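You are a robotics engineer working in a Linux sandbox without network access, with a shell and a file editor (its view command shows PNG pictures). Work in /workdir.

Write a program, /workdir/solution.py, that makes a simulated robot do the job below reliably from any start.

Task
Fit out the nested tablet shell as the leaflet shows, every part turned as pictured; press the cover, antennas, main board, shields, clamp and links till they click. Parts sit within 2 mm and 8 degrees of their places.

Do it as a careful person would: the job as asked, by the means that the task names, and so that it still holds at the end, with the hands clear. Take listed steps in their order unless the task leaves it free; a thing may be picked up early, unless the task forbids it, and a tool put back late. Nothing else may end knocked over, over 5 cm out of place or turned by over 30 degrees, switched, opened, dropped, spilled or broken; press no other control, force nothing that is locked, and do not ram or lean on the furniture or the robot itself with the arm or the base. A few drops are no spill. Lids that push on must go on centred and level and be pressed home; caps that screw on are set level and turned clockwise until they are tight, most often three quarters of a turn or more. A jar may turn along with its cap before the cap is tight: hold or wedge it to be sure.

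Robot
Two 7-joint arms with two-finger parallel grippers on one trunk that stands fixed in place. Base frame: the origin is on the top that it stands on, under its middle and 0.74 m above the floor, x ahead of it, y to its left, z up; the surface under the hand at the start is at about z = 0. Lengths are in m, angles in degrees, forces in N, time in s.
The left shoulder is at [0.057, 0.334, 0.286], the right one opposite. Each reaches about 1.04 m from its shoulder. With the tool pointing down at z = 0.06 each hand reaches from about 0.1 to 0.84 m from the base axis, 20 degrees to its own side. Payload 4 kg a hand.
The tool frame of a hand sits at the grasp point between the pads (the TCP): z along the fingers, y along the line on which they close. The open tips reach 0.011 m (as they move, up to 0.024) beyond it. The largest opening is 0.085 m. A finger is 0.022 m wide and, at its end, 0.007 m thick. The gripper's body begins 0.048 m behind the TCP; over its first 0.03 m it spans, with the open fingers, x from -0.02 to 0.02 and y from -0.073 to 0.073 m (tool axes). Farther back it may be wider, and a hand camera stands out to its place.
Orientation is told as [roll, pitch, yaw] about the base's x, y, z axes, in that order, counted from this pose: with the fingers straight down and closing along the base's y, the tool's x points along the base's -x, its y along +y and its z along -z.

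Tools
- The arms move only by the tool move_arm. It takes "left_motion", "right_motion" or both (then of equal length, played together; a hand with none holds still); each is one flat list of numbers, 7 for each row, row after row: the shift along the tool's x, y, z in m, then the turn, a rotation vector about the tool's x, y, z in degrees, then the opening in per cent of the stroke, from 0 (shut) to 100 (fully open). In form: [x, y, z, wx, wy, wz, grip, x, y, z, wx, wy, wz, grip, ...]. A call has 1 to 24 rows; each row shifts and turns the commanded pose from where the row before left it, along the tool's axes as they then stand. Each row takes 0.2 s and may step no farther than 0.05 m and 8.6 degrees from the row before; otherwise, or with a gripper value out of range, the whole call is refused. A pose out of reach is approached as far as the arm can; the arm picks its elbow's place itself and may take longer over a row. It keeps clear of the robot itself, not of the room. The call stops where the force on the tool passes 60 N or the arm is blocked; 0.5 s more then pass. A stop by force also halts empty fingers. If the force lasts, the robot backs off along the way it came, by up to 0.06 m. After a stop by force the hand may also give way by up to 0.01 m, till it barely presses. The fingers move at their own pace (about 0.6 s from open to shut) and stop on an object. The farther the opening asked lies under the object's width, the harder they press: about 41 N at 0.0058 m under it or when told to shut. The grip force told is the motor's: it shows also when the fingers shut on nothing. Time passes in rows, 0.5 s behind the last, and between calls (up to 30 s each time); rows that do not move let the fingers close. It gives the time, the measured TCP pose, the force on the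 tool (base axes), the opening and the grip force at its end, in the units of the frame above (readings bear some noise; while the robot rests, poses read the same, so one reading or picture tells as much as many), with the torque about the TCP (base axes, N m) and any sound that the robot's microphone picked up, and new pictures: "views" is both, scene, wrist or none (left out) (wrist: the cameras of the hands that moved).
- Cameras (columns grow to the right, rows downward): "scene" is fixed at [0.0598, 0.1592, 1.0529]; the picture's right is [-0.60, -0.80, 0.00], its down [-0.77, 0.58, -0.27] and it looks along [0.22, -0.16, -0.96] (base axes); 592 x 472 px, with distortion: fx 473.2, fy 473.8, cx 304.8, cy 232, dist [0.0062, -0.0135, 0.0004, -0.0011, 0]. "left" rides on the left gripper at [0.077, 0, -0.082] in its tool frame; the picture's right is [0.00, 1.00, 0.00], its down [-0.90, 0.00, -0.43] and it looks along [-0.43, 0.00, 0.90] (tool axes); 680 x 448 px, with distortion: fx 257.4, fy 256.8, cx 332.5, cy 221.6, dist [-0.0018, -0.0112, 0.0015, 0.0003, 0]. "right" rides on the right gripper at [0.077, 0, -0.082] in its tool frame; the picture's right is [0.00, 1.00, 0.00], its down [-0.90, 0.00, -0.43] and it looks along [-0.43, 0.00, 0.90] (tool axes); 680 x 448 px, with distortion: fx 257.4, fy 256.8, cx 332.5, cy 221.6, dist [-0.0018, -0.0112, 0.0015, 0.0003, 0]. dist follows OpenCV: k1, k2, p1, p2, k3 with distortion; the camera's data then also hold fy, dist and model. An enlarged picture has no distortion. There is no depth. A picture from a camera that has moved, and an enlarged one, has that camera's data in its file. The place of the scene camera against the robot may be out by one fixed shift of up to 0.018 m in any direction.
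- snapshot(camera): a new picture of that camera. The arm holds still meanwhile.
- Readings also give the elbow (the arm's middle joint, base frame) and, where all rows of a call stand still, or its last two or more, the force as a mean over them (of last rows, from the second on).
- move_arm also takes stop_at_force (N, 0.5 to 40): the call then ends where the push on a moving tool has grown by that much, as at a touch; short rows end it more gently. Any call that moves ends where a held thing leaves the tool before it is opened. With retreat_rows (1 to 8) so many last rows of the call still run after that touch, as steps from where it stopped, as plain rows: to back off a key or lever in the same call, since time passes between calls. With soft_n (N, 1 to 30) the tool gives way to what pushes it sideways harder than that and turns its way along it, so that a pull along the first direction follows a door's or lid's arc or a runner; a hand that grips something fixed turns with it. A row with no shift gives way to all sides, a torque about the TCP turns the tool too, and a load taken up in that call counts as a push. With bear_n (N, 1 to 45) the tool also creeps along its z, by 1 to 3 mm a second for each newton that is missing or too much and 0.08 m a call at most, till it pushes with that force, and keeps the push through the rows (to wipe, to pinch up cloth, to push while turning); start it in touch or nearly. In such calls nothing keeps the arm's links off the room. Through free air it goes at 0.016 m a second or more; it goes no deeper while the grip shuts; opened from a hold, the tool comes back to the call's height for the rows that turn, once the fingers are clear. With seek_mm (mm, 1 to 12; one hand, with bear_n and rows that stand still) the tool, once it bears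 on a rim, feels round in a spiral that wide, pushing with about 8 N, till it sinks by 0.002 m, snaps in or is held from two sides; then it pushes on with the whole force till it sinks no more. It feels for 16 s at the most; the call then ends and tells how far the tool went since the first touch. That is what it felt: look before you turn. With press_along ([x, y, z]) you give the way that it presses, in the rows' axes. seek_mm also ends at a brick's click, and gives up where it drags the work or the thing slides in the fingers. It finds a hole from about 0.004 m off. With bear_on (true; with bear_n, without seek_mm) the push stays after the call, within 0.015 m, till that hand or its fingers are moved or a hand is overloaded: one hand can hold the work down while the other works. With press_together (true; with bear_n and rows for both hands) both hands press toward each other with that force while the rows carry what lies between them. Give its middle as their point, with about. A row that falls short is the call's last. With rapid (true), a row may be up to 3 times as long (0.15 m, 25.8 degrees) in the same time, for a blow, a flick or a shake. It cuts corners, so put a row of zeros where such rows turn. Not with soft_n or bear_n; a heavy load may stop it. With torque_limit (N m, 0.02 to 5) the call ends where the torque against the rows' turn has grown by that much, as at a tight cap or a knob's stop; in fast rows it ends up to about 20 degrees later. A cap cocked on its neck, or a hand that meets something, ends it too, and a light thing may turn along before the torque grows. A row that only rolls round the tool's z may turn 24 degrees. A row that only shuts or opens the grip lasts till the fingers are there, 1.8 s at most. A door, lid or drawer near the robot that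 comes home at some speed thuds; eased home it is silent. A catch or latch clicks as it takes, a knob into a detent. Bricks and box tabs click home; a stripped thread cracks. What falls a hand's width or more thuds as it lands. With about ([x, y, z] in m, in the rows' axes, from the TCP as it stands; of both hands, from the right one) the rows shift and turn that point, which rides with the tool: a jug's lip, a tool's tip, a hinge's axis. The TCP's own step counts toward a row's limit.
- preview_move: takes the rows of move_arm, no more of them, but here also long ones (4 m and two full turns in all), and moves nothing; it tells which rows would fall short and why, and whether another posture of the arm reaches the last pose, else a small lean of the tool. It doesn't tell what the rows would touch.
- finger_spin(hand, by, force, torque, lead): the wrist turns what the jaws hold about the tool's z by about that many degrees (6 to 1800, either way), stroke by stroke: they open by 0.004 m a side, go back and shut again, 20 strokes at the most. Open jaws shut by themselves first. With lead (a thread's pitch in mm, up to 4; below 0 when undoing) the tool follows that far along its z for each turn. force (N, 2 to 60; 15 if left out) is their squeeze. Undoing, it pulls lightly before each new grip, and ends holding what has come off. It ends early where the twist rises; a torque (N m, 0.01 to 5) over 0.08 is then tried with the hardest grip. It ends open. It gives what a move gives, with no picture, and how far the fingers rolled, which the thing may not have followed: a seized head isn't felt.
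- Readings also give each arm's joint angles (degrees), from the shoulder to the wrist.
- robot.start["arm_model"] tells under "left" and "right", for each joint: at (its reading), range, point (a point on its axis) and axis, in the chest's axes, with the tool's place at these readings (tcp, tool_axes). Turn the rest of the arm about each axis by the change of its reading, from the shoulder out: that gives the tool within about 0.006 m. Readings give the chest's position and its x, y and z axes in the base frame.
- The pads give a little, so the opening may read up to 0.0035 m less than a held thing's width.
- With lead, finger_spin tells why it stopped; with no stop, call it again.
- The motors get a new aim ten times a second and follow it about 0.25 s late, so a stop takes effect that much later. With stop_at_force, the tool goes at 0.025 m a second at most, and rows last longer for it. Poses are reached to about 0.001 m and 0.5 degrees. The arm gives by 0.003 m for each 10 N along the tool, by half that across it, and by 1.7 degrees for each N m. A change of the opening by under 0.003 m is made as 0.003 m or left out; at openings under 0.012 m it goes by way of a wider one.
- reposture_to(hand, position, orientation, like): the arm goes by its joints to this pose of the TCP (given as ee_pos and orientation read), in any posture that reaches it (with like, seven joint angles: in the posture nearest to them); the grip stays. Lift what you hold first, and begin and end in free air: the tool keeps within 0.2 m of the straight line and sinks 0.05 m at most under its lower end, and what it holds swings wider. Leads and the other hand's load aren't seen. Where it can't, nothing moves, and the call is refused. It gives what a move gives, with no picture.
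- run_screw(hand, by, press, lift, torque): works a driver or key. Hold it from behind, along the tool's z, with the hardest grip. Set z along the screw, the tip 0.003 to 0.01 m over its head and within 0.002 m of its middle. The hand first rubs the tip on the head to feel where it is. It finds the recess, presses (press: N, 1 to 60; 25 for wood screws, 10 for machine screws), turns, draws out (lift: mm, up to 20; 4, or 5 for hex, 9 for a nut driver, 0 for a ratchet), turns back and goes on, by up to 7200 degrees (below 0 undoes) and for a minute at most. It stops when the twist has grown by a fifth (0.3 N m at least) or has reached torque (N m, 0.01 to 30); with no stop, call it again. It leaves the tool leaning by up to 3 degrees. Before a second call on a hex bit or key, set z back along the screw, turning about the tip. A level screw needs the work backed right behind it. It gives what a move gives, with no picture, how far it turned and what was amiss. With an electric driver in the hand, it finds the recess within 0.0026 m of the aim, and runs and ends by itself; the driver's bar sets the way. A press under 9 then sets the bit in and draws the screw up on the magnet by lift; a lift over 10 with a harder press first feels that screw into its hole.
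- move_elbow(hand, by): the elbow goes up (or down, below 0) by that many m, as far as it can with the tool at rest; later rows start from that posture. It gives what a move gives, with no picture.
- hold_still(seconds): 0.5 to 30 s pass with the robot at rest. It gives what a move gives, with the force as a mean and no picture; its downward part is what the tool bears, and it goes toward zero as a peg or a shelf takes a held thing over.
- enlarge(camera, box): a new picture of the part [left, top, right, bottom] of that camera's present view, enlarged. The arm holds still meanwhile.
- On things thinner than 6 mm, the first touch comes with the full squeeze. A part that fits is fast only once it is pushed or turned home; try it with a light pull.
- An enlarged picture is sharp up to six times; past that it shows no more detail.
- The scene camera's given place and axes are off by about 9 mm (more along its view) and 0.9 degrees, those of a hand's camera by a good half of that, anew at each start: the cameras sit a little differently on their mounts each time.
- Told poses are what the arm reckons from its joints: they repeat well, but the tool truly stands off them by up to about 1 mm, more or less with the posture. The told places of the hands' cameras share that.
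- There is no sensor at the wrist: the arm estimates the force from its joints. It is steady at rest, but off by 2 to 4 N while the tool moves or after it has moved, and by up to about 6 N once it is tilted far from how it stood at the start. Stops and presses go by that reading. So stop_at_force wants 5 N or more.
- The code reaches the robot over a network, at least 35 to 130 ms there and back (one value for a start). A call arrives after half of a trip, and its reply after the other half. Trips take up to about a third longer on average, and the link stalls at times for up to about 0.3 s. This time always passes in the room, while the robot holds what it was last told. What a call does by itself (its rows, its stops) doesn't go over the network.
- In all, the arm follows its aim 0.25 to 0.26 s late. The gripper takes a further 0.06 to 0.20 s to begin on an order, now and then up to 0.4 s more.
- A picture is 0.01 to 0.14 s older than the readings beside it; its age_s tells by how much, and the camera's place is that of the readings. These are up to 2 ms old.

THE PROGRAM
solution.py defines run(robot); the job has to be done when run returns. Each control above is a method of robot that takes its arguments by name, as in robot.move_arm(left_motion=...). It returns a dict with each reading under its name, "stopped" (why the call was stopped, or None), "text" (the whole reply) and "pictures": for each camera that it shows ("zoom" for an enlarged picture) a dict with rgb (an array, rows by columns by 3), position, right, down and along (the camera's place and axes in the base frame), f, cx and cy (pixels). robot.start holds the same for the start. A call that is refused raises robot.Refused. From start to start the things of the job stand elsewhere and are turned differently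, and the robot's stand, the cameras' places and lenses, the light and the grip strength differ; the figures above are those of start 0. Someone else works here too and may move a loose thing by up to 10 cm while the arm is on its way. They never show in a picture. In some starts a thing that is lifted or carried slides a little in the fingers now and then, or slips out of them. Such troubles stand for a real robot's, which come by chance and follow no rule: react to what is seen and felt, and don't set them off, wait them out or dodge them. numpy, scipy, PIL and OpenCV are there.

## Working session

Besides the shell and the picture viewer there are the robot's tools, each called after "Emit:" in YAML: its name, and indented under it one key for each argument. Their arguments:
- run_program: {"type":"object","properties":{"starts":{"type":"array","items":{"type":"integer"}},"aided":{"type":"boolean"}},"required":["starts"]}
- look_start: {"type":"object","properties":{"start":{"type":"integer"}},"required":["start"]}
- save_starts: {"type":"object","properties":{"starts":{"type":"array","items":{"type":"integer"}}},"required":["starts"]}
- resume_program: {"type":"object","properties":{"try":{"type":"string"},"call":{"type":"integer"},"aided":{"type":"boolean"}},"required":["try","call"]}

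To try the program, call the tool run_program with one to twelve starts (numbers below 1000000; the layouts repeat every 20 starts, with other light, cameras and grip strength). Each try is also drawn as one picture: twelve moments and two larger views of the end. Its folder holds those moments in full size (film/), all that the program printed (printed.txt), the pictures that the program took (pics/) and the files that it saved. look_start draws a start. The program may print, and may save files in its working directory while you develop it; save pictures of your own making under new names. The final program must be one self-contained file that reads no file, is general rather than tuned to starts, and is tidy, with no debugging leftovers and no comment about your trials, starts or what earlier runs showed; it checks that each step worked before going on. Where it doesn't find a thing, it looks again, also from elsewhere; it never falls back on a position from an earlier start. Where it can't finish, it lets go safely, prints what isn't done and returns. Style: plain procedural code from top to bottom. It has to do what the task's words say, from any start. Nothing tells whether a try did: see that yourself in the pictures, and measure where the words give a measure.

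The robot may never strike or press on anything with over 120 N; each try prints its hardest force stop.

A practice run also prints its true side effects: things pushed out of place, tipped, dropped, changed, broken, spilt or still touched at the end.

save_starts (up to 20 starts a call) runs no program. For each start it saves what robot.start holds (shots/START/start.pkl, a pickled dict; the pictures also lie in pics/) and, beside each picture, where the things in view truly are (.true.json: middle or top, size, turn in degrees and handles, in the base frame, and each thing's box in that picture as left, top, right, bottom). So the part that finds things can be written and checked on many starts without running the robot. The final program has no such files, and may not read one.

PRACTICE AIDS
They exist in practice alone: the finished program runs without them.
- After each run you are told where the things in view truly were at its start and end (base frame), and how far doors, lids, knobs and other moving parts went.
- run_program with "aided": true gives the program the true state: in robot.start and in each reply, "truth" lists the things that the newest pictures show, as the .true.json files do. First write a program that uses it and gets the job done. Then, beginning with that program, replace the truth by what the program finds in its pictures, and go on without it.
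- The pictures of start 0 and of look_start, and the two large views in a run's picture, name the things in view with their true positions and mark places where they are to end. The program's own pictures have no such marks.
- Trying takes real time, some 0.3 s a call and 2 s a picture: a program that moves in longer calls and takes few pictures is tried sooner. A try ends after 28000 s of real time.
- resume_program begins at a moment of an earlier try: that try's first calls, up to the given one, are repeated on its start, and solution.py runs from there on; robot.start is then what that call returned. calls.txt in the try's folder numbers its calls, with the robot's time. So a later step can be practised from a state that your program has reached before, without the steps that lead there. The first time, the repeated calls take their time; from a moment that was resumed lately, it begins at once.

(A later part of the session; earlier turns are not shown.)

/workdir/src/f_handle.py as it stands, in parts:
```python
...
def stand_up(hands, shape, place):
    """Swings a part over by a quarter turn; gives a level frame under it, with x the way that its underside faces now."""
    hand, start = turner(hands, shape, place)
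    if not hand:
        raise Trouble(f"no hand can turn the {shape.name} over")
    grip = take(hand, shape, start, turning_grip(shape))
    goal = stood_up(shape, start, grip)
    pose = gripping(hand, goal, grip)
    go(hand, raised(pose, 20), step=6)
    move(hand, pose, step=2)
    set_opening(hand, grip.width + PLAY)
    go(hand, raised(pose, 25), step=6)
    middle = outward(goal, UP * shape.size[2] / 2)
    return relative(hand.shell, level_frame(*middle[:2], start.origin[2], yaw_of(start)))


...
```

```bash
cd /workdir && cat src/c_parts.py
```

```text
# ---------------------------------------------------------------- what the parts look like

# A mark is a block or disc of one colour, in the axes that its part has when fitted, with z = 0 at the part's foot.
Mark = namedtuple("Mark", "x y half_x half_y bottom top colour round")
# The first mark of a kind is its body. 'period' is the least turn after which it looks the same, 'skirt' is how far
# its foot hangs down round the stand that it lies on, 'handle' is where to grip it if the body is too thin,
# 'ribbon' tells that one dangles from it, and 'slant' is the shift and turn of the marks against its frame.
Kind = namedtuple("Kind", "name size period marks skirt handle ribbon slant", defaults=[0.0, None, False, (0,) * 6])

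MAT, TABLE, SHELL_GREY = (150, 160, 172), (60, 90, 80), (62, 62, 70)
BLACK, STEEL, WHITE, CREAM = (48, 47, 46), (180, 175, 172), (215, 210, 208), (215, 205, 180)
BEIGE, GOLD, YELLOW, ORANGE, RED = (170, 157, 132), (175, 150, 85), (210, 180, 45), (195, 105, 50), (180, 52, 50)


def block(x, y, length, width, bottom, top, colour):
    return Mark(x, y, length / 2, width / 2, bottom, top, colour, False)


def patch(x, y, length, width, height, colour):
    return block(x, y, length, width, height, height, colour)


def disc(x, y, diameter, bottom, top, colour):
    return Mark(x, y, diameter / 2, diameter / 2, bottom, top, colour, True)


def shield(name, width, colour):
    holes = [disc(x, y * (width / 2 - 4), 1.2, 3, 3, BLACK) for x in (-10, 10) for y in (-1, 1)]
    return Kind(name, (28, width, 3), 180, (block(0, 0, 28, width, 0, 3, colour), *holes), skirt=2.0)


CHARGING_BOARD = Kind("charging board", (25, 44, 3), 360, (
    block(0, 0, 25, 44, 0, 1.4, (40, 38, 36)), block(5.5, 17.9, 12.6, 6.4, 1.4, 2.6, BEIGE),
    block(-7.2, 14.4, 8.4, 13, 1.4, 2.6, STEEL), block(-2.3, 0.2, 7, 14.4, 1.4, 2.6, STEEL),
    block(-8.5, -14.5, 6.2, 13, 1.4, 2.6, BEIGE), block(6.8, -18, 9.8, 6.4, 1.4, 2.6, STEEL),
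    block(9.1, 0, 7.6, 8.6, 1.4, 3, STEEL), block(-9.1, 0, 3.6, 12.5, 1.4, 2.4, CREAM),
    disc(8.3, 11.5, 5.5, 1.4, 1.4, BEIGE), disc(8.3, -11.5, 5.5, 1.4, 1.4, BEIGE), disc(-1.1, -18.1, 4.6, 1.4, 2, STEEL)),
    ribbon=True)
COVER = Kind("port cover", (12, 30, 5), 180, (
    block(0, 0, 12, 30, 0, 5, (215, 205, 192)), disc(0, 12, 2.6, 5, 5, STEEL), disc(0, -12, 2.6, 5, 5, STEEL)))
SPEAKER = Kind("speaker", (20, 30, 6), 180, (
    block(0, 0, 19.7, 29.7, 0.8, 5.2, BLACK), block(0, 0, 15, 23, 5.5, 6, STEEL), patch(0, 0, 10.6, 18.4, 6, (58, 60, 68)),
    patch(0, 0, 6, 14, 6, STEEL)))
MOTOR = Kind("motor", (12, 12, 5), 0, (disc(0, 0, 12, 0, 5, STEEL), disc(0, 0, 8.8, 5, 5, RED)))
JACK = Kind("headphone jack", (14, 12, 6), 360, (
    block(0, 0, 14, 12, 0, 6, (70, 155, 80)), patch(0, 2.45, 5.2, 7.1, 6, BLACK),
    *[patch(x, -4.3, 2.6, 2.8, 6, GOLD) for x in (-4.6, 0, 4.6)]))
KEYS = Kind("volume keys", (24, 12, 6), 360, (
    block(0, -1.7, 24, 8.6, 0, 6, ORANGE), *[block(x, 4.3, 10.8, 3.4, 1, 5, STEEL) for x in (-5.9, 5.9)]))
FRONT_CAMERA = Kind("front camera", (12, 12, 6), 90, (
    block(0, 0, 12, 12, 0, 4.5, BLACK), disc(0, 0, 7.8, 6, 6, STEEL), disc(0, 0, 3.9, 6, 6, (35, 65, 150))))
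REAR_CAMERA = Kind("rear camera", (14, 14, 6), 90, (
    block(0, 0, 14, 14, 0, 5.5, (200, 155, 50)), patch(0, 0, 8, 8, 6, (225, 200, 125))))
ANTENNA = Kind("antenna", (26, 14, 5), 180, (
    block(0, 0, 26, 14, 0, 5, (62, 100, 175)), *[patch(x, 0, 1.3, 9.3, 5, GOLD) for x in (-9, -4.5, 0, 4.5, 9)],
    *[patch(x, y, 4.5, 1.3, 5, GOLD) for x, y in ((-6.75, 4), (-2.25, -4), (2.25, 4), (6.75, -4))]))
MAIN_BOARD = Kind("main board", (50, 88, 4), 360, (
    block(0, 0, 50, 88, 0, 1.6, (35, 100, 55)), block(-17, 0, 16, 14, 1.6, 4, STEEL),
    block(21.5, 0, 7, 14, 1.6, 4, CREAM), block(20, 33, 5.2, 8.2, 1.6, 2.5, CREAM),
    block(20, -33, 5.2, 8.2, 1.6, 2.5, CREAM), patch(-3, 24, 26, 24, 3.5, STEEL), patch(-3, 24, 23.3, 21.3, 3.5, BLACK),
    patch(-3, -22, 26, 16, 3.5, STEEL), patch(-3, -22, 23.3, 13.3, 3.5, BLACK)),
    handle=block(0, 0, 50, 14, 0, 2.2, STEEL))
LARGE_SHIELD = shield("large shield", 26, (205, 202, 198))
SMALL_SHIELD = shield("small shield", 18, (200, 112, 55))
CLAMP = Kind("ribbon clamp", (10, 24, 6), 180, (
    block(0, 0, 10, 24, 0, 6, YELLOW), disc(0, 9, 2.6, 6, 6, STEEL), disc(0, -9, 2.6, 6, 6, STEEL)))
CELL = Kind("battery cell", (90, 44, 4), 360, (
    block(0, 0, 89.6, 43.6, 0, 4, (170, 168, 168)), block(-40.1, 0, 9.4, 43.6, 0, 4, (205, 140, 35)),
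    patch(4.55, 0, 74.2, 38.3, 4, WHITE), patch(4.55, -4.7, 74.2, 1.45, 4, (55, 90, 160))))
LINK = Kind("battery link", (39, 12, 4), 360, (
    block(0, 0, 39, 12, 2, 4, RED), block(-15, 0, 9, 12, 0, 4, BLACK), patch(15.3, 0, 5.6, 9.1, 4, STEEL)),
    skirt=1.0)
TUMBLED_LINKS = (
    Kind(LINK.name, (12, 39, 4), 360, (block(0, 0, 12, 39, 0, 2.5, RED), block(0, 15, 12, 9, 0, 3, BLACK))),
    Kind(LINK.name, (4, 39, 12), 360, (block(0, 0, 2.5, 39, 0, 12, RED), block(0, 15, 4, 9, 0, 12, BLACK))))
CLAMP_ON_SIDE = Kind(CLAMP.name, (6, 24, 10), 360, (
    block(1.1, 0, 3.8, 24, 0, 10, YELLOW), *[block(0, y, 6, 4.5, 0, 10, YELLOW) for y in (-9.75, 9.75)]))
# The motor on its rim is round, which ever narrower and taller blocks stand for. From afar a sliver of its red face gives it away.
MOTOR_ON_RIM = Kind(MOTOR.name, (5, 12, 12), 360, tuple(
    block(0, 0, 5, width, 6 - rise, 6 + rise, STEEL) for width, rise in ((11.8, 2.1), (10.4, 3.7), (8.4, 4.8), (6, 5.5), (3.2, 6))))
RIM_FROM_AFAR = Kind(MOTOR.name, (8, 12, 8), 360, (block(-1.5, 0, 5, 12, 0, 8, (180, 170, 160)), patch(2.5, 0, 3, 8, 8, RED)))


def one_coloured(kind):
    return len({mark.colour for mark in kind.marks}) == 1


def postures(kind):
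    """A part as it looks upright and, if it is small enough to tumble, upside down and on its side.
    Lying so, it is a block that is to be turned over about y: about its long side or, if it is too thin to stand, its short one."""
    height, body = kind.size[2], kind.marks[0]
    (across, along), thickness = sorted(kind.size[:2], reverse=height < 4), 5.0 if kind is JACK else body.top - body.bottom
    if one_coloured(kind) or max(kind.size) > 40:
        return [kind]
    if kind is LINK:
        return [kind, *TUMBLED_LINKS]
    colour = BLACK if kind is REAR_CAMERA else body.colour
    underside = block(0, 0, across, along, height - body.top, height - body.bottom, colour)._replace(round=body.round)
    found = [kind, Kind(kind.name, (across, along, height), min(kind.period, 180), (underside,))]
    if kind in (MOTOR, CLAMP):
        found.append(MOTOR_ON_RIM if kind is MOTOR else CLAMP_ON_SIDE)
    elif thickness >= 4:
        found.append(Kind(kind.name, (thickness, along, across), 180, (block(0, 0, thickness, along, 0, across, body.colour),)))
    if kind is KEYS:
        buttons = [block(0, y, 4.6, 10.8, 8.4, across, STEEL) for y in (-5.9, 5.9)]
        found.append(found[-1]._replace(marks=(block(0, 0, thickness, along, 0, 8.4, ORANGE), *buttons)))
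    return found


def turn_from(kind, frame, goal):
    """The least turn after which a part at one frame looks as it would at the other."""
    return wrap(yaw_of(relative(frame, goal)), kind.period) if kind.period else 0.0


def aligned(kind, frame, model):
    """Of the frames at which a part looks the same as at this one, the one that is turned most like the model."""
    return nudged(frame, [0, 0, 0, 0, 0, yaw_of(relative(frame, model)) + turn_from(kind, model, frame)])


def topmost_marks(kind, points):
    """The number of the mark that shows at each point from above, or -1 beside the part."""
    numbers = np.full(points.shape[:-1], -1)
    for number, mark in enumerate(kind.marks):
        x, y = np.abs(points[..., 0] - mark.x) / mark.half_x, np.abs(points[..., 1] - mark.y) / mark.half_y
        numbers[(np.hypot(x, y) if mark.round else np.maximum(x, y)) < 1] = number
    return numbers


def paint(kind, points, ground):
    return np.array([mark.colour for mark in kind.marks] + [ground], np.float32)[topmost_marks(kind, points)]


def rim_of(mark, spacing):
    """Points along a mark's outline and the outward directions there."""
    if mark.round:
        angles = np.linspace(0, 2 * np.pi, max(8, int(6.3 * mark.half_x / spacing)), endpoint=False)
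        normals = np.column_stack([np.cos(angles), np.sin(angles)])
        return [mark.x, mark.y] + normals * mark.half_x, normals
    points, normals, half = [], [], np.array([mark.half_x, mark.half_y])
    for normal in np.array([(1.0, 0), (-1, 0), (0, 1), (0, -1)]):
        span = half @ np.abs(normal[::-1]) - 0.5
        count = round(2 * span / spacing)
        for along in (np.arange(count) + 0.5) / max(count, 1) * 2 * span - span:
            points.append([mark.x, mark.y] + normal * half + normal[::-1] * along)
            normals.append(normal)
    return np.array(points), np.array(normals)


@lru_cache(maxsize=None)
def edges_of(kind):
    """Where the colour changes: points at the edges' tops, outward directions, and how far the sides go down."""
    found = []
    for number, mark in enumerate(kind.marks):
        points, normals = rim_of(mark, max(0.7, max(kind.size) / 40))
        inner, outer = (points + normals * step for step in (-0.2, 0.2))
        shows = (topmost_marks(kind, inner) == number) & (topmost_marks(kind, outer) < number)
        shows &= np.any(paint(kind, inner, MAT) != paint(kind, outer, MAT), axis=-1)
        beside = np.array([other.top for other in kind.marks] + [0])[topmost_marks(kind, outer)]
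        depths = mark.top - np.clip(beside, mark.bottom, mark.top)
        found += [(*point, mark.top, *normal, 0, depth)
                  for point, normal, depth in zip(points[shows], normals[shows], depths[shows])]
    found, slant = np.array(found), nudged(ORIGIN, kind.slant)
    return outward(slant, found[:, :3]), found[:, 3:6] @ slant.axes.T, found[:, 6]


# ---------------------------------------------------------------- finding parts in pictures

def tones(colours):
    """Brightness and two hues, such that more or less light only shifts the first."""
    red, green, blue = np.moveaxis(np.log(colours + 20), -1, 0)
    return np.stack([(red + green + blue) / 6, red - blue, green - (red + blue) / 2], -1).astype(np.float32)


def spot_parts(view, kind, middle, half, ground, count):
    """The likeliest rough frames of a part, with their scores, in a square round the middle frame and in its plane."""
    kind = RIM_FROM_AFAR if kind is MOTOR_ON_RIM else kind
    pitch = np.clip(max(kind.size) / 30, 0.8, 2.0)
    grid = plan_grid(half + max(kind.size), half + max(kind.size), pitch / 2)[:-1, :-1]
    colours, inside = sample(view, outward(middle, grid + UP * kind.size[2]))
    colours[~inside] = np.median(colours[inside], axis=0) if inside.any() else 0
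    picture = tones(cv2.resize(colours, None, fx=0.5, fy=0.5, interpolation=cv2.INTER_AREA))
    radius = np.hypot(*kind.size[:2]) / 2 + 4
    yaws = np.arange(0, kind.period or 1, 6.0 if max(kind.size) > 35 else 10.0)
    fits = []
    for yaw in yaws:
        points = plan_grid(radius, radius, pitch) @ turn("z", yaw)
        pattern = tones(cv2.GaussianBlur(paint(kind, points, ground), (0, 0), 0.7))
        mask = np.all(np.abs(points[..., :2]) < np.array(kind.size[:2]) / 2 + 3.5, -1).astype(np.float32)
        pattern = (pattern - pattern[mask > 0].mean(0)) * mask[..., None]
        spread = cv2.filter2D((picture ** 2).sum(-1), -1, mask) - (cv2.filter2D(picture, -1, mask) ** 2).sum(-1) / mask.sum()
        match = sum(cv2.filter2D(picture[..., n], -1, pattern[..., n]) for n in range(3))
        fits.append(2 * match / (np.maximum(spread, 0) + (pattern ** 2).sum()))
    best, which, places = np.max(fits, axis=0), np.argmax(fits, axis=0), grid[::2, ::2] + [pitch / 4, pitch / 4, 0]
    best[np.abs(places).max(-1) > half] = -1
    found = []
    for _ in range(count):
        at = np.unravel_index(best.argmax(), best.shape)
        found.append((best[at], compose(middle, level_frame(*places[at], yaws[which[at]]))))
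        best[np.linalg.norm(places - places[at], axis=-1) < min(kind.size[:2])] = -1
    return found


def edge_profiles(view, kind, frame, offsets):
    """How sharply, beyond the grain, the colour changes across each edge of the part, and how each edge shifts as it moves."""
    points, normals, depths = edges_of(kind)
    eye = inward(frame, view.camera.origin)
    side_shows = np.sum((eye - points) * normals, -1) > 0
    points = points - np.outer(depths * side_shows, UP)
    colours, inside = sample(view, outward(frame, points[:, None] + offsets[:, None] * normals[:, None]))
    step = offsets[1] - offsets[0]
    blur = max(0.12, 0.8 * np.linalg.norm(eye) / view.focal[0])
    slope = gaussian_filter1d(np.log(colours + 20), blur / step, axis=1, order=1) * 2.5 * blur / step
    rays = points - eye
    facing = normals - np.outer(np.sum(rays * normals, -1) / rays[:, 2], UP)
    strength, seen = np.linalg.norm(slope, axis=-1) * inside, inside[:, len(offsets) // 2]
    grain = min(2 * np.percentile(strength, 25), 0.07)
    return np.maximum(strength - grain, 0)[seen], np.hstack([facing, np.radians(np.cross(points, facing))])[seen]


def slide_onto_edges(view, kind, frame, shift, angle):
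    """Tries all shifts and turns of the part in its own plane, up to these sizes, and gives the best."""
    step, radius = 0.1, np.hypot(*kind.size[:2]) / 2
    count = int((1.5 * shift + np.radians(angle) * radius) / step) + 6
    strength, rates = edge_profiles(view, kind, frame, np.arange(-count, count + 1) * step)
    if not len(strength):
        return frame
    strength = maximum_filter1d(strength / (strength + 0.15), 3, axis=1)
    shifts = np.arange(-shift, shift + 0.01, 0.25)
    turns = np.linspace(-angle, angle, 2 * int(np.radians(angle) * radius / 0.3) + 3) if kind.period else [0.0]
    tries = np.stack(np.meshgrid(shifts, shifts, turns), -1).reshape(-1, 3)
    scores = sum(row[np.rint(tries @ rate[[0, 1, 5]] / step).astype(int) + count] for row, rate in zip(strength, rates))
    x, y, yaw = tries[np.argmax(scores)]
    return nudged(frame, [x, y, 0, 0, 0, yaw])


def settle_on_edges(views, kind, frame, freedom):
    """Fits the frame to the nearest edges, as far as 'freedom' lets it shift and turn; also gives the share that fit."""
    offsets = np.linspace(-1.5, 1.5, 61)
    freedom = np.array(freedom, float) * [1, 1, 1, 1, 1, kind.period > 0] + 1e-3
    total = np.zeros(6)
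    for width in (0.45, 0.35, 0.25, 0.25):
        strength, rates = map(np.concatenate, zip(*[edge_profiles(view, kind, frame, offsets) for view in views]))
        peaks = (strength >= maximum_filter1d(strength, 3, axis=1)) & (strength > 0.04)
        worth = peaks * strength / (strength + 0.15) * np.exp(-0.5 * (offsets / width) ** 2)
        misses, weights = offsets[worth.argmax(1)], worth.max(1, initial=0) / 0.3 ** 2
        change = np.linalg.solve(rates.T * weights @ rates + np.diag(freedom ** -2),
                                 rates.T @ (weights * misses) - total * freedom ** -2)
        frame, total = nudged(frame, change), total + change
    fitting = np.sum((weights > 0) & (np.abs(misses) < 0.26))
    return frame, fitting / max(len(misses), 0.6 * len(views) * len(edges_of(kind)[0]))


def fit_part(view, kind, guess, shift, angle):
    """The part's frame near a guess in the same plane, and the share of its edges that the picture bears out."""
    frame = slide_onto_edges(view, kind, guess, shift, angle)
    frame = slide_onto_edges(view, kind, frame, 1.0, 2.0)
    return settle_on_edges([view], kind, frame, (2, 2, 0, 0, 0, 3))


def either_way(kind, frame):
    """The frame, and those turns of it in which the part has much the same outline and yet looks different."""
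    step = 40 if kind is MOTOR_ON_RIM else 90 if np.ptp(kind.size[:2]) < 3 else 180
    return [nudged(frame, [0, 0, 0, 0, 0, yaw]) for yaw in range(0, kind.period or 1, step)]


def edge_support(view, kind, frame, facing=None):
    """How strongly the picture shows edges just where the part would have them: all, or those that face one way."""
    offsets = np.linspace(-1.0, 1.0, 21)
    strength, rates = edge_profiles(view, kind, frame, offsets)
    if facing is not None:
        strength = strength[rates[:, :2] @ facing > 0.7]
    worth = strength / (strength + 0.1) * np.exp(-0.5 * (offsets / 0.35) ** 2)
    return worth.max(1).sum() / max(len(worth), 1)


def vagueness(views, kind, frame):
    """By how much pictures fail to show what tells a part from its likes: the marks on it or, if it is plain, all its sides."""
    if one_coloured(kind):
        sides = [[edge_support(view, kind, frame, facing) for facing in ((1, 0), (-1, 0), (0, 1), (0, -1))] for view in views]
        return max(0.6 - np.mean(sides if kind is MOTOR_ON_RIM else np.min(sides, axis=1)), 0)
    contrast = np.ptp(tones(np.array([mark.colour for mark in kind.marks])), axis=0).max()
    marks = max(edge_support(view, kind._replace(marks=kind.marks[1:]), frame) for view in views)
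    return max(min(0.35 + contrast, 0.62) - marks, 0)


def colour_miss(view, kind, frame):
    """How far the part's colours lie from those in the picture, whatever the light; marks too fine to show don't count."""
    points = plan_grid(kind.size[0] / 2, kind.size[1] / 2, max(kind.size) / 60).reshape(1, -1, 3)
    numbers = topmost_marks(kind, points)
    points[..., 2] = np.array([mark.top for mark in kind.marks])[numbers]
    colours, inside = sample(view, outward(frame, points))
    pixel = np.linalg.norm(frame.origin - view.camera.origin) / view.focal[0]
    shown = {}
    for number, mark in enumerate(kind.marks):
        if np.sum(inside & (numbers == number)) > 20 and min(mark.half_x, mark.half_y) > 2 * pixel:
            shown.setdefault(mark.colour, []).extend(colours[inside & (numbers == number)])
    if not shown:
        return np.inf
    lit = np.minimum(np.geomspace(0.3, 2.2, 21)[:, None, None] * list(shown), 255)
    misses = tones(np.array([np.median(seen, axis=0) for seen in shown.values()])) - tones(lit)
    return np.linalg.norm(misses, axis=-1).mean(-1).min()
```

```bash
cd /workdir && cat src/e_look.py
```

```text
# ---------------------------------------------------------------- looking for a part

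LEAFLET_FOOT = 190.0
MAT_SQUARES = [(side * x, y) for side in (-1, 1) for x, y in ((225, -110), (400, -110), (400, 70), (225, 70))]
BENCH_SQUARES = np.array([(x, y) for x in range(-400, 401, 200) for y in (-110, 80)])
# The levels at which a loose part may lie, and the colour round it there.
GROUNDS = ((STAND_LEVEL, MAT), (MAT_LEVEL, MAT), (TABLE_LEVEL, TABLE), (3.0, SHELL_GREY))


def overlook(hands, x, y, half, yaw):
    """A sharp picture, from as straight above as a hand gets, of a square of the bench; x, y and yaw are the shell's."""
    choices = [(hand, viewpoints(hand, outward(hand.shell, [x, y, 0]), yaw_of(hand.shell) + yaw, 1.9 * half, ahead=12))
               for hand in hands]
    choices = [(min(cost for cost, _ in options) + hand.parked, hand, options) for hand, options in choices if options]
    for _, hand, options in sorted(choices, key=lambda choice: choice[0]):
        try:
            take_turn(hand, hands)
            go_to_look(hand, options)
        except OutOfSight:
            continue
        square = [x, y, 0] + corners(half + 35, half + 35)
        return [(hand, close_view(hand, outward(hand.shell, square)), outward(hand.shell, [x, y, 0]), half)]
    return []


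def survey(hands, squares, half, yaw):
    return [picture for x, y in squares for picture in overlook(hands, x, y, half, yaw)]


def within(place, half):
    return np.all(np.abs(place.origin[:2]) < half)


def possible(place, level):
    """Whether a part can lie at this frame of the shell, on ground of this level: not on the leaflet, nor under the shell."""
    return place.origin[1] < LEAFLET_FOOT and (level >= 0 or not within(place, INNER_HALF))


def candidates(kind, pictures, grounds):
    """The likeliest frames of a part in these pictures, in the shell's frame, with their scores."""
    spots = [(score, frame, hand, view) for hand, view, middle, half in pictures for level, colour in grounds
             for score, frame in spot_parts(view, kind, level_frame(*middle + UP * (level - kind.skirt), 0), half + 20, colour, 3)
             if score > 0.2 and possible(relative(hand.shell, frame), level)]
    if kind is MOTOR_ON_RIM:
        return [(1.6 * score, relative(hand.shell, frame)) for score, frame, hand, _ in spots]
    found = []
    for score, frame, hand, view in sorted(spots, key=lambda spot: -spot[0])[:12 * len(grounds)]:
        for guess in either_way(kind, frame):
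            frame, support = fit_part(view, kind, guess, 2.0, 7.0)
            flaws = colour_miss(view, kind, frame) + vagueness([view], kind, frame)
            found.append((1.5 * score + 0.7 * support - 2 * flaws, relative(hand.shell, frame)))
    return found


def overlap(kind, frame, other_kind, other_frame):
    """Whether, seen from above, the middle of one of two parts lies in the other."""
    return any(np.all(np.abs(inward(levelled(outer), inner.origin)[:2]) < np.array(size[:2]) / 2 + 3)
               for size, outer, inner in ((kind.size, frame, other_frame), (other_kind.size, other_frame, frame)))


def find_mat(pictures, side):
    """The frame of the light blue mat on one side of the shell; of each spot the dullest picture counts, for the glare."""
    grid = plan_grid(330, 330, 2.0) + [side * 330, -20, MAT_LEVEL]
    layers = [sample(view, outward(hand.shell, grid)) for hand, view, _, _ in pictures]
    blue = np.min([np.where(inside, colours[..., 2], np.inf) for colours, inside in layers], axis=0)
    return spot_rectangle(np.where(blue < np.inf, blue, TABLE[2]), grid, MAT_HALF, {0: 1.0, 12: 0.0}, 1.0)[1]


def find_stands(job):
    """Looks over both mats and notes where the part for each seat lies. Big parts are told first, as small ones show in them.
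    Of two like parts the nearer one gets the earlier seat, so that it is not carried over the other."""
    pictures = survey(job.hands, MAT_SQUARES, 100, 0)
    job.mats = [find_mat(pictures, side) for side in (-1, 1)]
    found = [(score + kind.size[0] * kind.size[1] / 4000, kind, frame) for kind in dict.fromkeys(seat.kind for seat in SEATS)
             for score, frame in candidates(kind, pictures, GROUNDS[:1]) if score > 0.2]
    parts = []
    for _, kind, frame in sorted(found, key=lambda candidate: -candidate[0]):
        wanted = sum(seat.kind is kind for seat in SEATS) > sum(other is kind for other, _ in parts)
        if wanted and not any(overlap(kind, frame, *part) for part in parts):
            parts.append((kind, frame))
    for kind, frame in sorted(parts, key=lambda part: np.linalg.norm(part[1].origin)):
        job.stands[next(seat for seat in SEATS if seat.kind is kind and seat not in job.stands)] = frame


def depths_under(kind, place, relief):
    """How deep the points of a part's foot would lie in what is known to be at this frame of the shell."""
    return depth_in_ground(relief, place, plan_grid(kind.size[0] / 2 - 1, kind.size[1] / 2 - 1, 1.0))


def search(job, seat, last):
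    """Where a part may be, in any posture: close to where it was last, farther round that, and then anywhere on the bench.
    A match counts less where something else is known to lie, and for each look that was taken there in vain."""
    rounds = [(BENCH_SQUARES, 100, 270), (BENCH_SQUARES + [60, -60], 100, 90), (BENCH_SQUARES - [60, -60], 100, 180)]
    if last is not None:
        rounds[:0] = [([last[:2]], 60, 0), (last[:2] + corners(70, 70)[:, :2], 70, 90)]
    twins, tried = [frame_of(other) for other in job.fitted if other.kind is seat.kind], []

    def near(frame, others):
        return sum(np.linalg.norm((frame.origin - other.origin)[:2]) < min(seat.kind.size[:2]) * 0.7 for other in others)

    for squares, half, yaw in rounds:
        pictures, found = survey(job.hands, squares, half, yaw), []
        for number, shape in enumerate(postures(seat.kind)):
            for score, frame in candidates(shape, pictures, GROUNDS[min(number, 1):]):
                taken = np.median(depths_under(shape, frame, job.relief)) > min(3.5, 1 - frame.origin[2])
                found.append((score - 0.2 * number - 0.5 * taken - 0.3 * near(frame, tried), frame))
        earlier = len(tried)
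        for score, frame in sorted(found, key=lambda candidate: -candidate[0]):
            if score > 0.35 and len(tried) - earlier <= min(len(squares), 3) and not near(frame, twins + tried[earlier:]):
                tried.append(frame)
                yield frame


# ---------------------------------------------------------------- measuring a part

def view_of(hand, kind, frame, margin):
    outline = corners(kind.size[0] / 2 + margin, kind.size[1] / 2 + margin, kind.size[2])
    return close_view(hand, outward(frame, outline))


def triangulate(views, kind, frames):
    """Slides a part's frame in each of two pictures along its line of sight, to where the two come nearest."""
    tops = np.array([outward(frame, UP * kind.size[2]) for frame in frames])
    sights = tops - [view.camera.origin for view in views]
    shares = np.linalg.lstsq(sights.T * [1, -1], tops[1] - tops[0], rcond=None)[0]
    return [frame._replace(origin=frame.origin + share * sight) for frame, share, sight in zip(frames, shares, sights)]


def fit_in_both(views, kind, guesses, shift, angle, tilt=4.0):
    """How well two pictures bear out the part, and its frame in space."""
    frames = triangulate(views, kind, [fit_part(view, kind, guess, shift, angle)[0] for view, guess in zip(views, guesses)])
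    frame = frames[0]._replace(origin=(frames[0].origin + frames[1].origin) / 2)
    offsets = [np.clip(frame.origin - seen.origin, -0.8, 0.8) for seen in frames]
    views = [SimpleNamespace(**{**vars(view), "camera": view.camera._replace(origin=view.camera.origin + offset)})
             for view, offset in zip(views, offsets)]
    for _ in range(2):
        frame, support = settle_on_edges(views, kind, frame, (2, 2, 2, tilt, tilt, 3))
    return support - 2 * max(min(colour_miss(view, kind, frame) for view in views) - 0.25, 0), frame


def fits_from(views, kind, frame, shift, angle):
    """A fit from this frame on, and further ones as long as it is promising and still tilts over."""
    for _ in range(5):
        before, (support, frame) = frame, fit_in_both(views, kind, [frame, frame], shift, angle)
        yield support, frame
        if support < 0.42 or tilt_of(relative(before, frame)) < 1:
            break
        shift, angle = 2.0, 3.0


def plane_of_print(views, kind, guess):
    """The frame near a guess, at any height and tilt, on whose top two pictures show the same print."""
    def print_in(view, points):
        grey = np.log(sample(view, outward(top, points))[0].mean(-1) + 20)
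        return cv2.GaussianBlur(grey, (0, 0), 1.5) - cv2.GaussianBlur(grey, (0, 0), 8)

    def by_cell(values):
        return cv2.resize(values, (9, 9), interpolation=cv2.INTER_AREA).reshape(81, -1)

    top = levelled(nudged(guess, [0, 0, kind.size[2], 0, 0, 0]))
    grid, eye = plan_grid(0.35 * kind.size[0], 0.35 * kind.size[1], 0.25), inward(top, views[0].camera.origin)
    rays, heights = (eye - grid) / eye[2], np.arange(-30, 30.1, 0.4)
    first, others = print_in(views[0], grid), (print_in(views[1], grid + height * rays) for height in heights)
    likeness = np.hstack([by_cell(first * other) / (by_cell(first ** 2 + other ** 2) + 1e-4) for other in others])
    tilts, levels = plan_grid(40, 40, 2.0).reshape(-1, 3), np.arange(-12, 12.1, 0.6)
    normals = small_turn(tilts)[..., 2]
    scores = sum(np.interp((np.outer(levels, normals[:, 2]) - normals @ point) / (normals @ ray), heights, row)
                 for point, ray, row in zip(by_cell(grid), by_cell(rays), likeness))
    level, tilt = np.unravel_index(scores.argmax(), scores.shape)
    return nudged(nudged(top, [0, 0, levels[level], *tilts[tilt]]), [0, 0, -kind.size[2], 0, 0, 0])


def fits_near(views, kind, guess):
    """Fits of a part: first as it is thought to lie, then anywhere near there at any height, turn and tilt."""
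    def spot(view, middle):
        return max((spot_parts(view, kind, middle, 16, colour, 1)[0] for colour in (MAT, TABLE, SHELL_GREY)),
                   key=lambda found: found[0])[1]

    yield from fits_from(views, kind, guess, 5.0, 9.0)
    if max(kind.size) > 50:
        for frame in either_way(kind, spot(views[0], plane_of_print(views, kind, guess))):
            yield from fits_from(views, kind, frame, 4.0, 7.0)
    spots = [spot(view, level_frame(*guess.origin, 0)) for view in views]
    top = np.mean([outward(frame, UP * kind.size[2]) for frame in triangulate(views, kind, spots)], axis=0)
    for tilt, count in ((0, 1), (12, 6), (26, 10), (40, 12)):
        for flat, direction in product(either_way(kind, spots[0]), np.arange(count) * 360 / count):
            axes = small_turn(turn("z", direction) @ [tilt, 0, 0]) @ flat.axes
            yield from fits_from(views, kind, Frame(top - axes @ UP * kind.size[2], axes), 2.0, 6.0 + tilt / 5)


def on_stand(kind, place):
    return abs(place.origin[2] + kind.skirt - STAND_LEVEL) < 1.8 and tilt_of(place) < 5 and not within(place, NEST_HALF)


def implausibility(kind, place, relief):
    """What speaks against a part at this frame of the shell: it would be sunk into something, or hang in the air."""
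    depths = depths_under(kind, place, relief)
    return 0.15 * max(np.percentile(depths, 80) - kind.skirt - 1.5, 0) + 0.04 * max(-depths.max() - 3, 0)


def recognise(views, kind, guess, shell, relief):
    """The first of a part's postures that two pictures bear out near the guess, and its frame there."""
    for shape in postures(kind):
        best = (0.67, None, None)
        for support, frame in fits_near(views, shape, guess):
            score, place = support - 2 * vagueness(views, shape, frame), relative(shell, frame)
            if shape is not kind:
                score -= implausibility(shape, place, relief) + on_stand(shape, place)
            elif support < 0.85 and not on_stand(kind, place):
                score -= implausibility(kind, place, relief)
            best = max(best, (score, support, frame), key=lambda fit: fit[0])
            if best[0] > 0.85:
                break
        if best[1]:
            return shape, come_to_rest(views, shape, shell, *best[1:])
    raise Missing(f"the {kind.name} is not there")


def come_to_rest(views, kind, shell, support, frame):
    """The frame without the tilt and height that are only the pictures' error."""
    pivot = UP * kind.size[2] / (2 if kind is MOTOR_ON_RIM else 1)
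    flat = level_frame(*outward(frame, pivot) - pivot, yaw_of(frame))
    flat_support, flat = fit_in_both(views, kind, [flat, flat], 2.0, 4.0, tilt=0.0)
    if flat_support < support - 0.12 or tilt_of(frame) > 12 and kind is not MOTOR_ON_RIM:
        return frame
    in_shell = within(relative(shell, flat), INNER_HALF)
    levels = FLOOR + np.array([0.0] if in_shell else [STAND_LEVEL - kind.skirt, MAT_LEVEL, TABLE_LEVEL])
    level = levels[np.abs(levels - flat.origin[2]).argmin()]
    return at_level(levelled(flat), level if abs(level - flat.origin[2]) < 1.8 else flat.origin[2])


def look_twice(hand, kind, guess, yaw):
    """Close pictures of a part from two sides."""
    options = viewpoints(hand, guess.origin, yaw, CLEAR_HEIGHT + max(kind.size) / 2)
    go_to_look(hand, options)
    first = view_of(hand, kind, guess, 16)

    def parallax(pose):
        sights = guess.origin - [first.camera.origin, outward(tool_frame(pose), hand.mount.origin)]
        return np.linalg.norm(np.subtract(*(sights / sights[:, 2:])))

    go_to_look(hand, [(cost + abs(unwound(hand, pose).yaw - hand.pose.yaw) / 30 + 60 * max(0.38 - parallax(pose), 0), pose)
                      for cost, pose in options if parallax(pose) > 0.2])
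    return [first, view_of(hand, kind, guess, 16)]


def find_red_face(hand, frame):
    """Looks at the motor on its rim from either side; gives its frame with x the way that its red face looks."""
    face = plan_grid(2, 2, 1.0)[..., ::-1] + np.multiply(MOTOR_ON_RIM.size, [0.5, 0, 0.5])
    for side in (frame, nudged(frame, [0, 0, 0, 0, 0, 180])):
        options = [(cost, pose, inward(side, outward(tool_frame(pose), hand.mount.origin)))
                   for cost, pose in viewpoints(hand, side.origin, hand.pose.yaw, CLEAR_HEIGHT)]
        go_to_look(hand, [(cost - 30 * min(eye[0] / eye[2], 0.4), pose) for cost, pose, eye in options])
        colours, _ = sample(view_of(hand, MOTOR_ON_RIM, side, 10), outward(side, face))
        if np.median(colours[..., 0] - 1.5 * colours[..., 1]) > 0:
            return side
    raise Missing("what stands there has no red face")


def examine(hand, kind, guess, yaw, relief):
    """A part's posture and its frame in the base."""
    shape, frame = recognise(look_twice(hand, kind, guess, yaw), kind, guess, hand.shell, relief)
    return shape, find_red_face(hand, frame) if shape is MOTOR_ON_RIM else frame


def confirm(hand, kind, frame):
    """Looks at the part once more from between the open fingers."""
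    seen, support = fit_part(view_of(hand, kind, frame, 8), kind, frame, 2.5, 2.0)
    if support < 0.4:
        raise Missing(f"the {kind.name} is no longer there")
    return seen._replace(origin=(seen.origin + frame.origin) / 2)


def sight_shell(hand):
    """The shell's frame as the camera finds it from here, which takes out the arm's error in this posture."""
    view = close_view(hand, outward(hand.shell, corners(125, 78)))
    numbers, rays = find_bosses(view, hand.shell, 3.0)

    def misses(change):
        found = boss_misses(view.camera, nudged(hand.shell, change), numbers, rays).ravel() / 0.06
        return np.concatenate([found, change / [1, 1, 0.4, 0.08, 0.08, 0.2]])

    if not len(numbers):
        return hand.shell
    return nudged(hand.shell, least_squares(misses, np.zeros(6), loss="soft_l1", f_scale=2.0).x)
```

```bash
cd /workdir && python3 - <<'E'
import re
p='src/f_handle.py'; s=open(p).read()
s=s.replace('"""Swings a part over by a quarter turn; gives a level frame under it, with x the way that its underside faces now."""','"""Swings a tumbled part over by a quarter turn; gives a level frame under it, with x toward the side that it lay on."""')
open(p,'w').write(s)
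p='src/e_look.py'; s=open(p).read()
s=s.replace("score - 0.2 * number - 0.5 * taken","score - 0.2 * min(number, 2) - 0.5 * taken")
open(p,'w').write(s)
E
awk 'length>132 {print FILENAME": "FNR": "length}' src/*.py; cat src/*.py > solution.py && python3 -c "import solution" && cp -r src a_bak_src_065 && md5sum solution.py && (python3 -m pyflakes solution.py 2>/dev/null; true) && du -sh runs/* | sort -h | tail -5
```

```text
4eea6a6cd6554a1ec38f09b3fd653ccf  solution.py
422M	runs/064_start300
525M	runs/064_start301
540M	runs/064_start308
628M	runs/064_start303
666M	runs/064_start306
```

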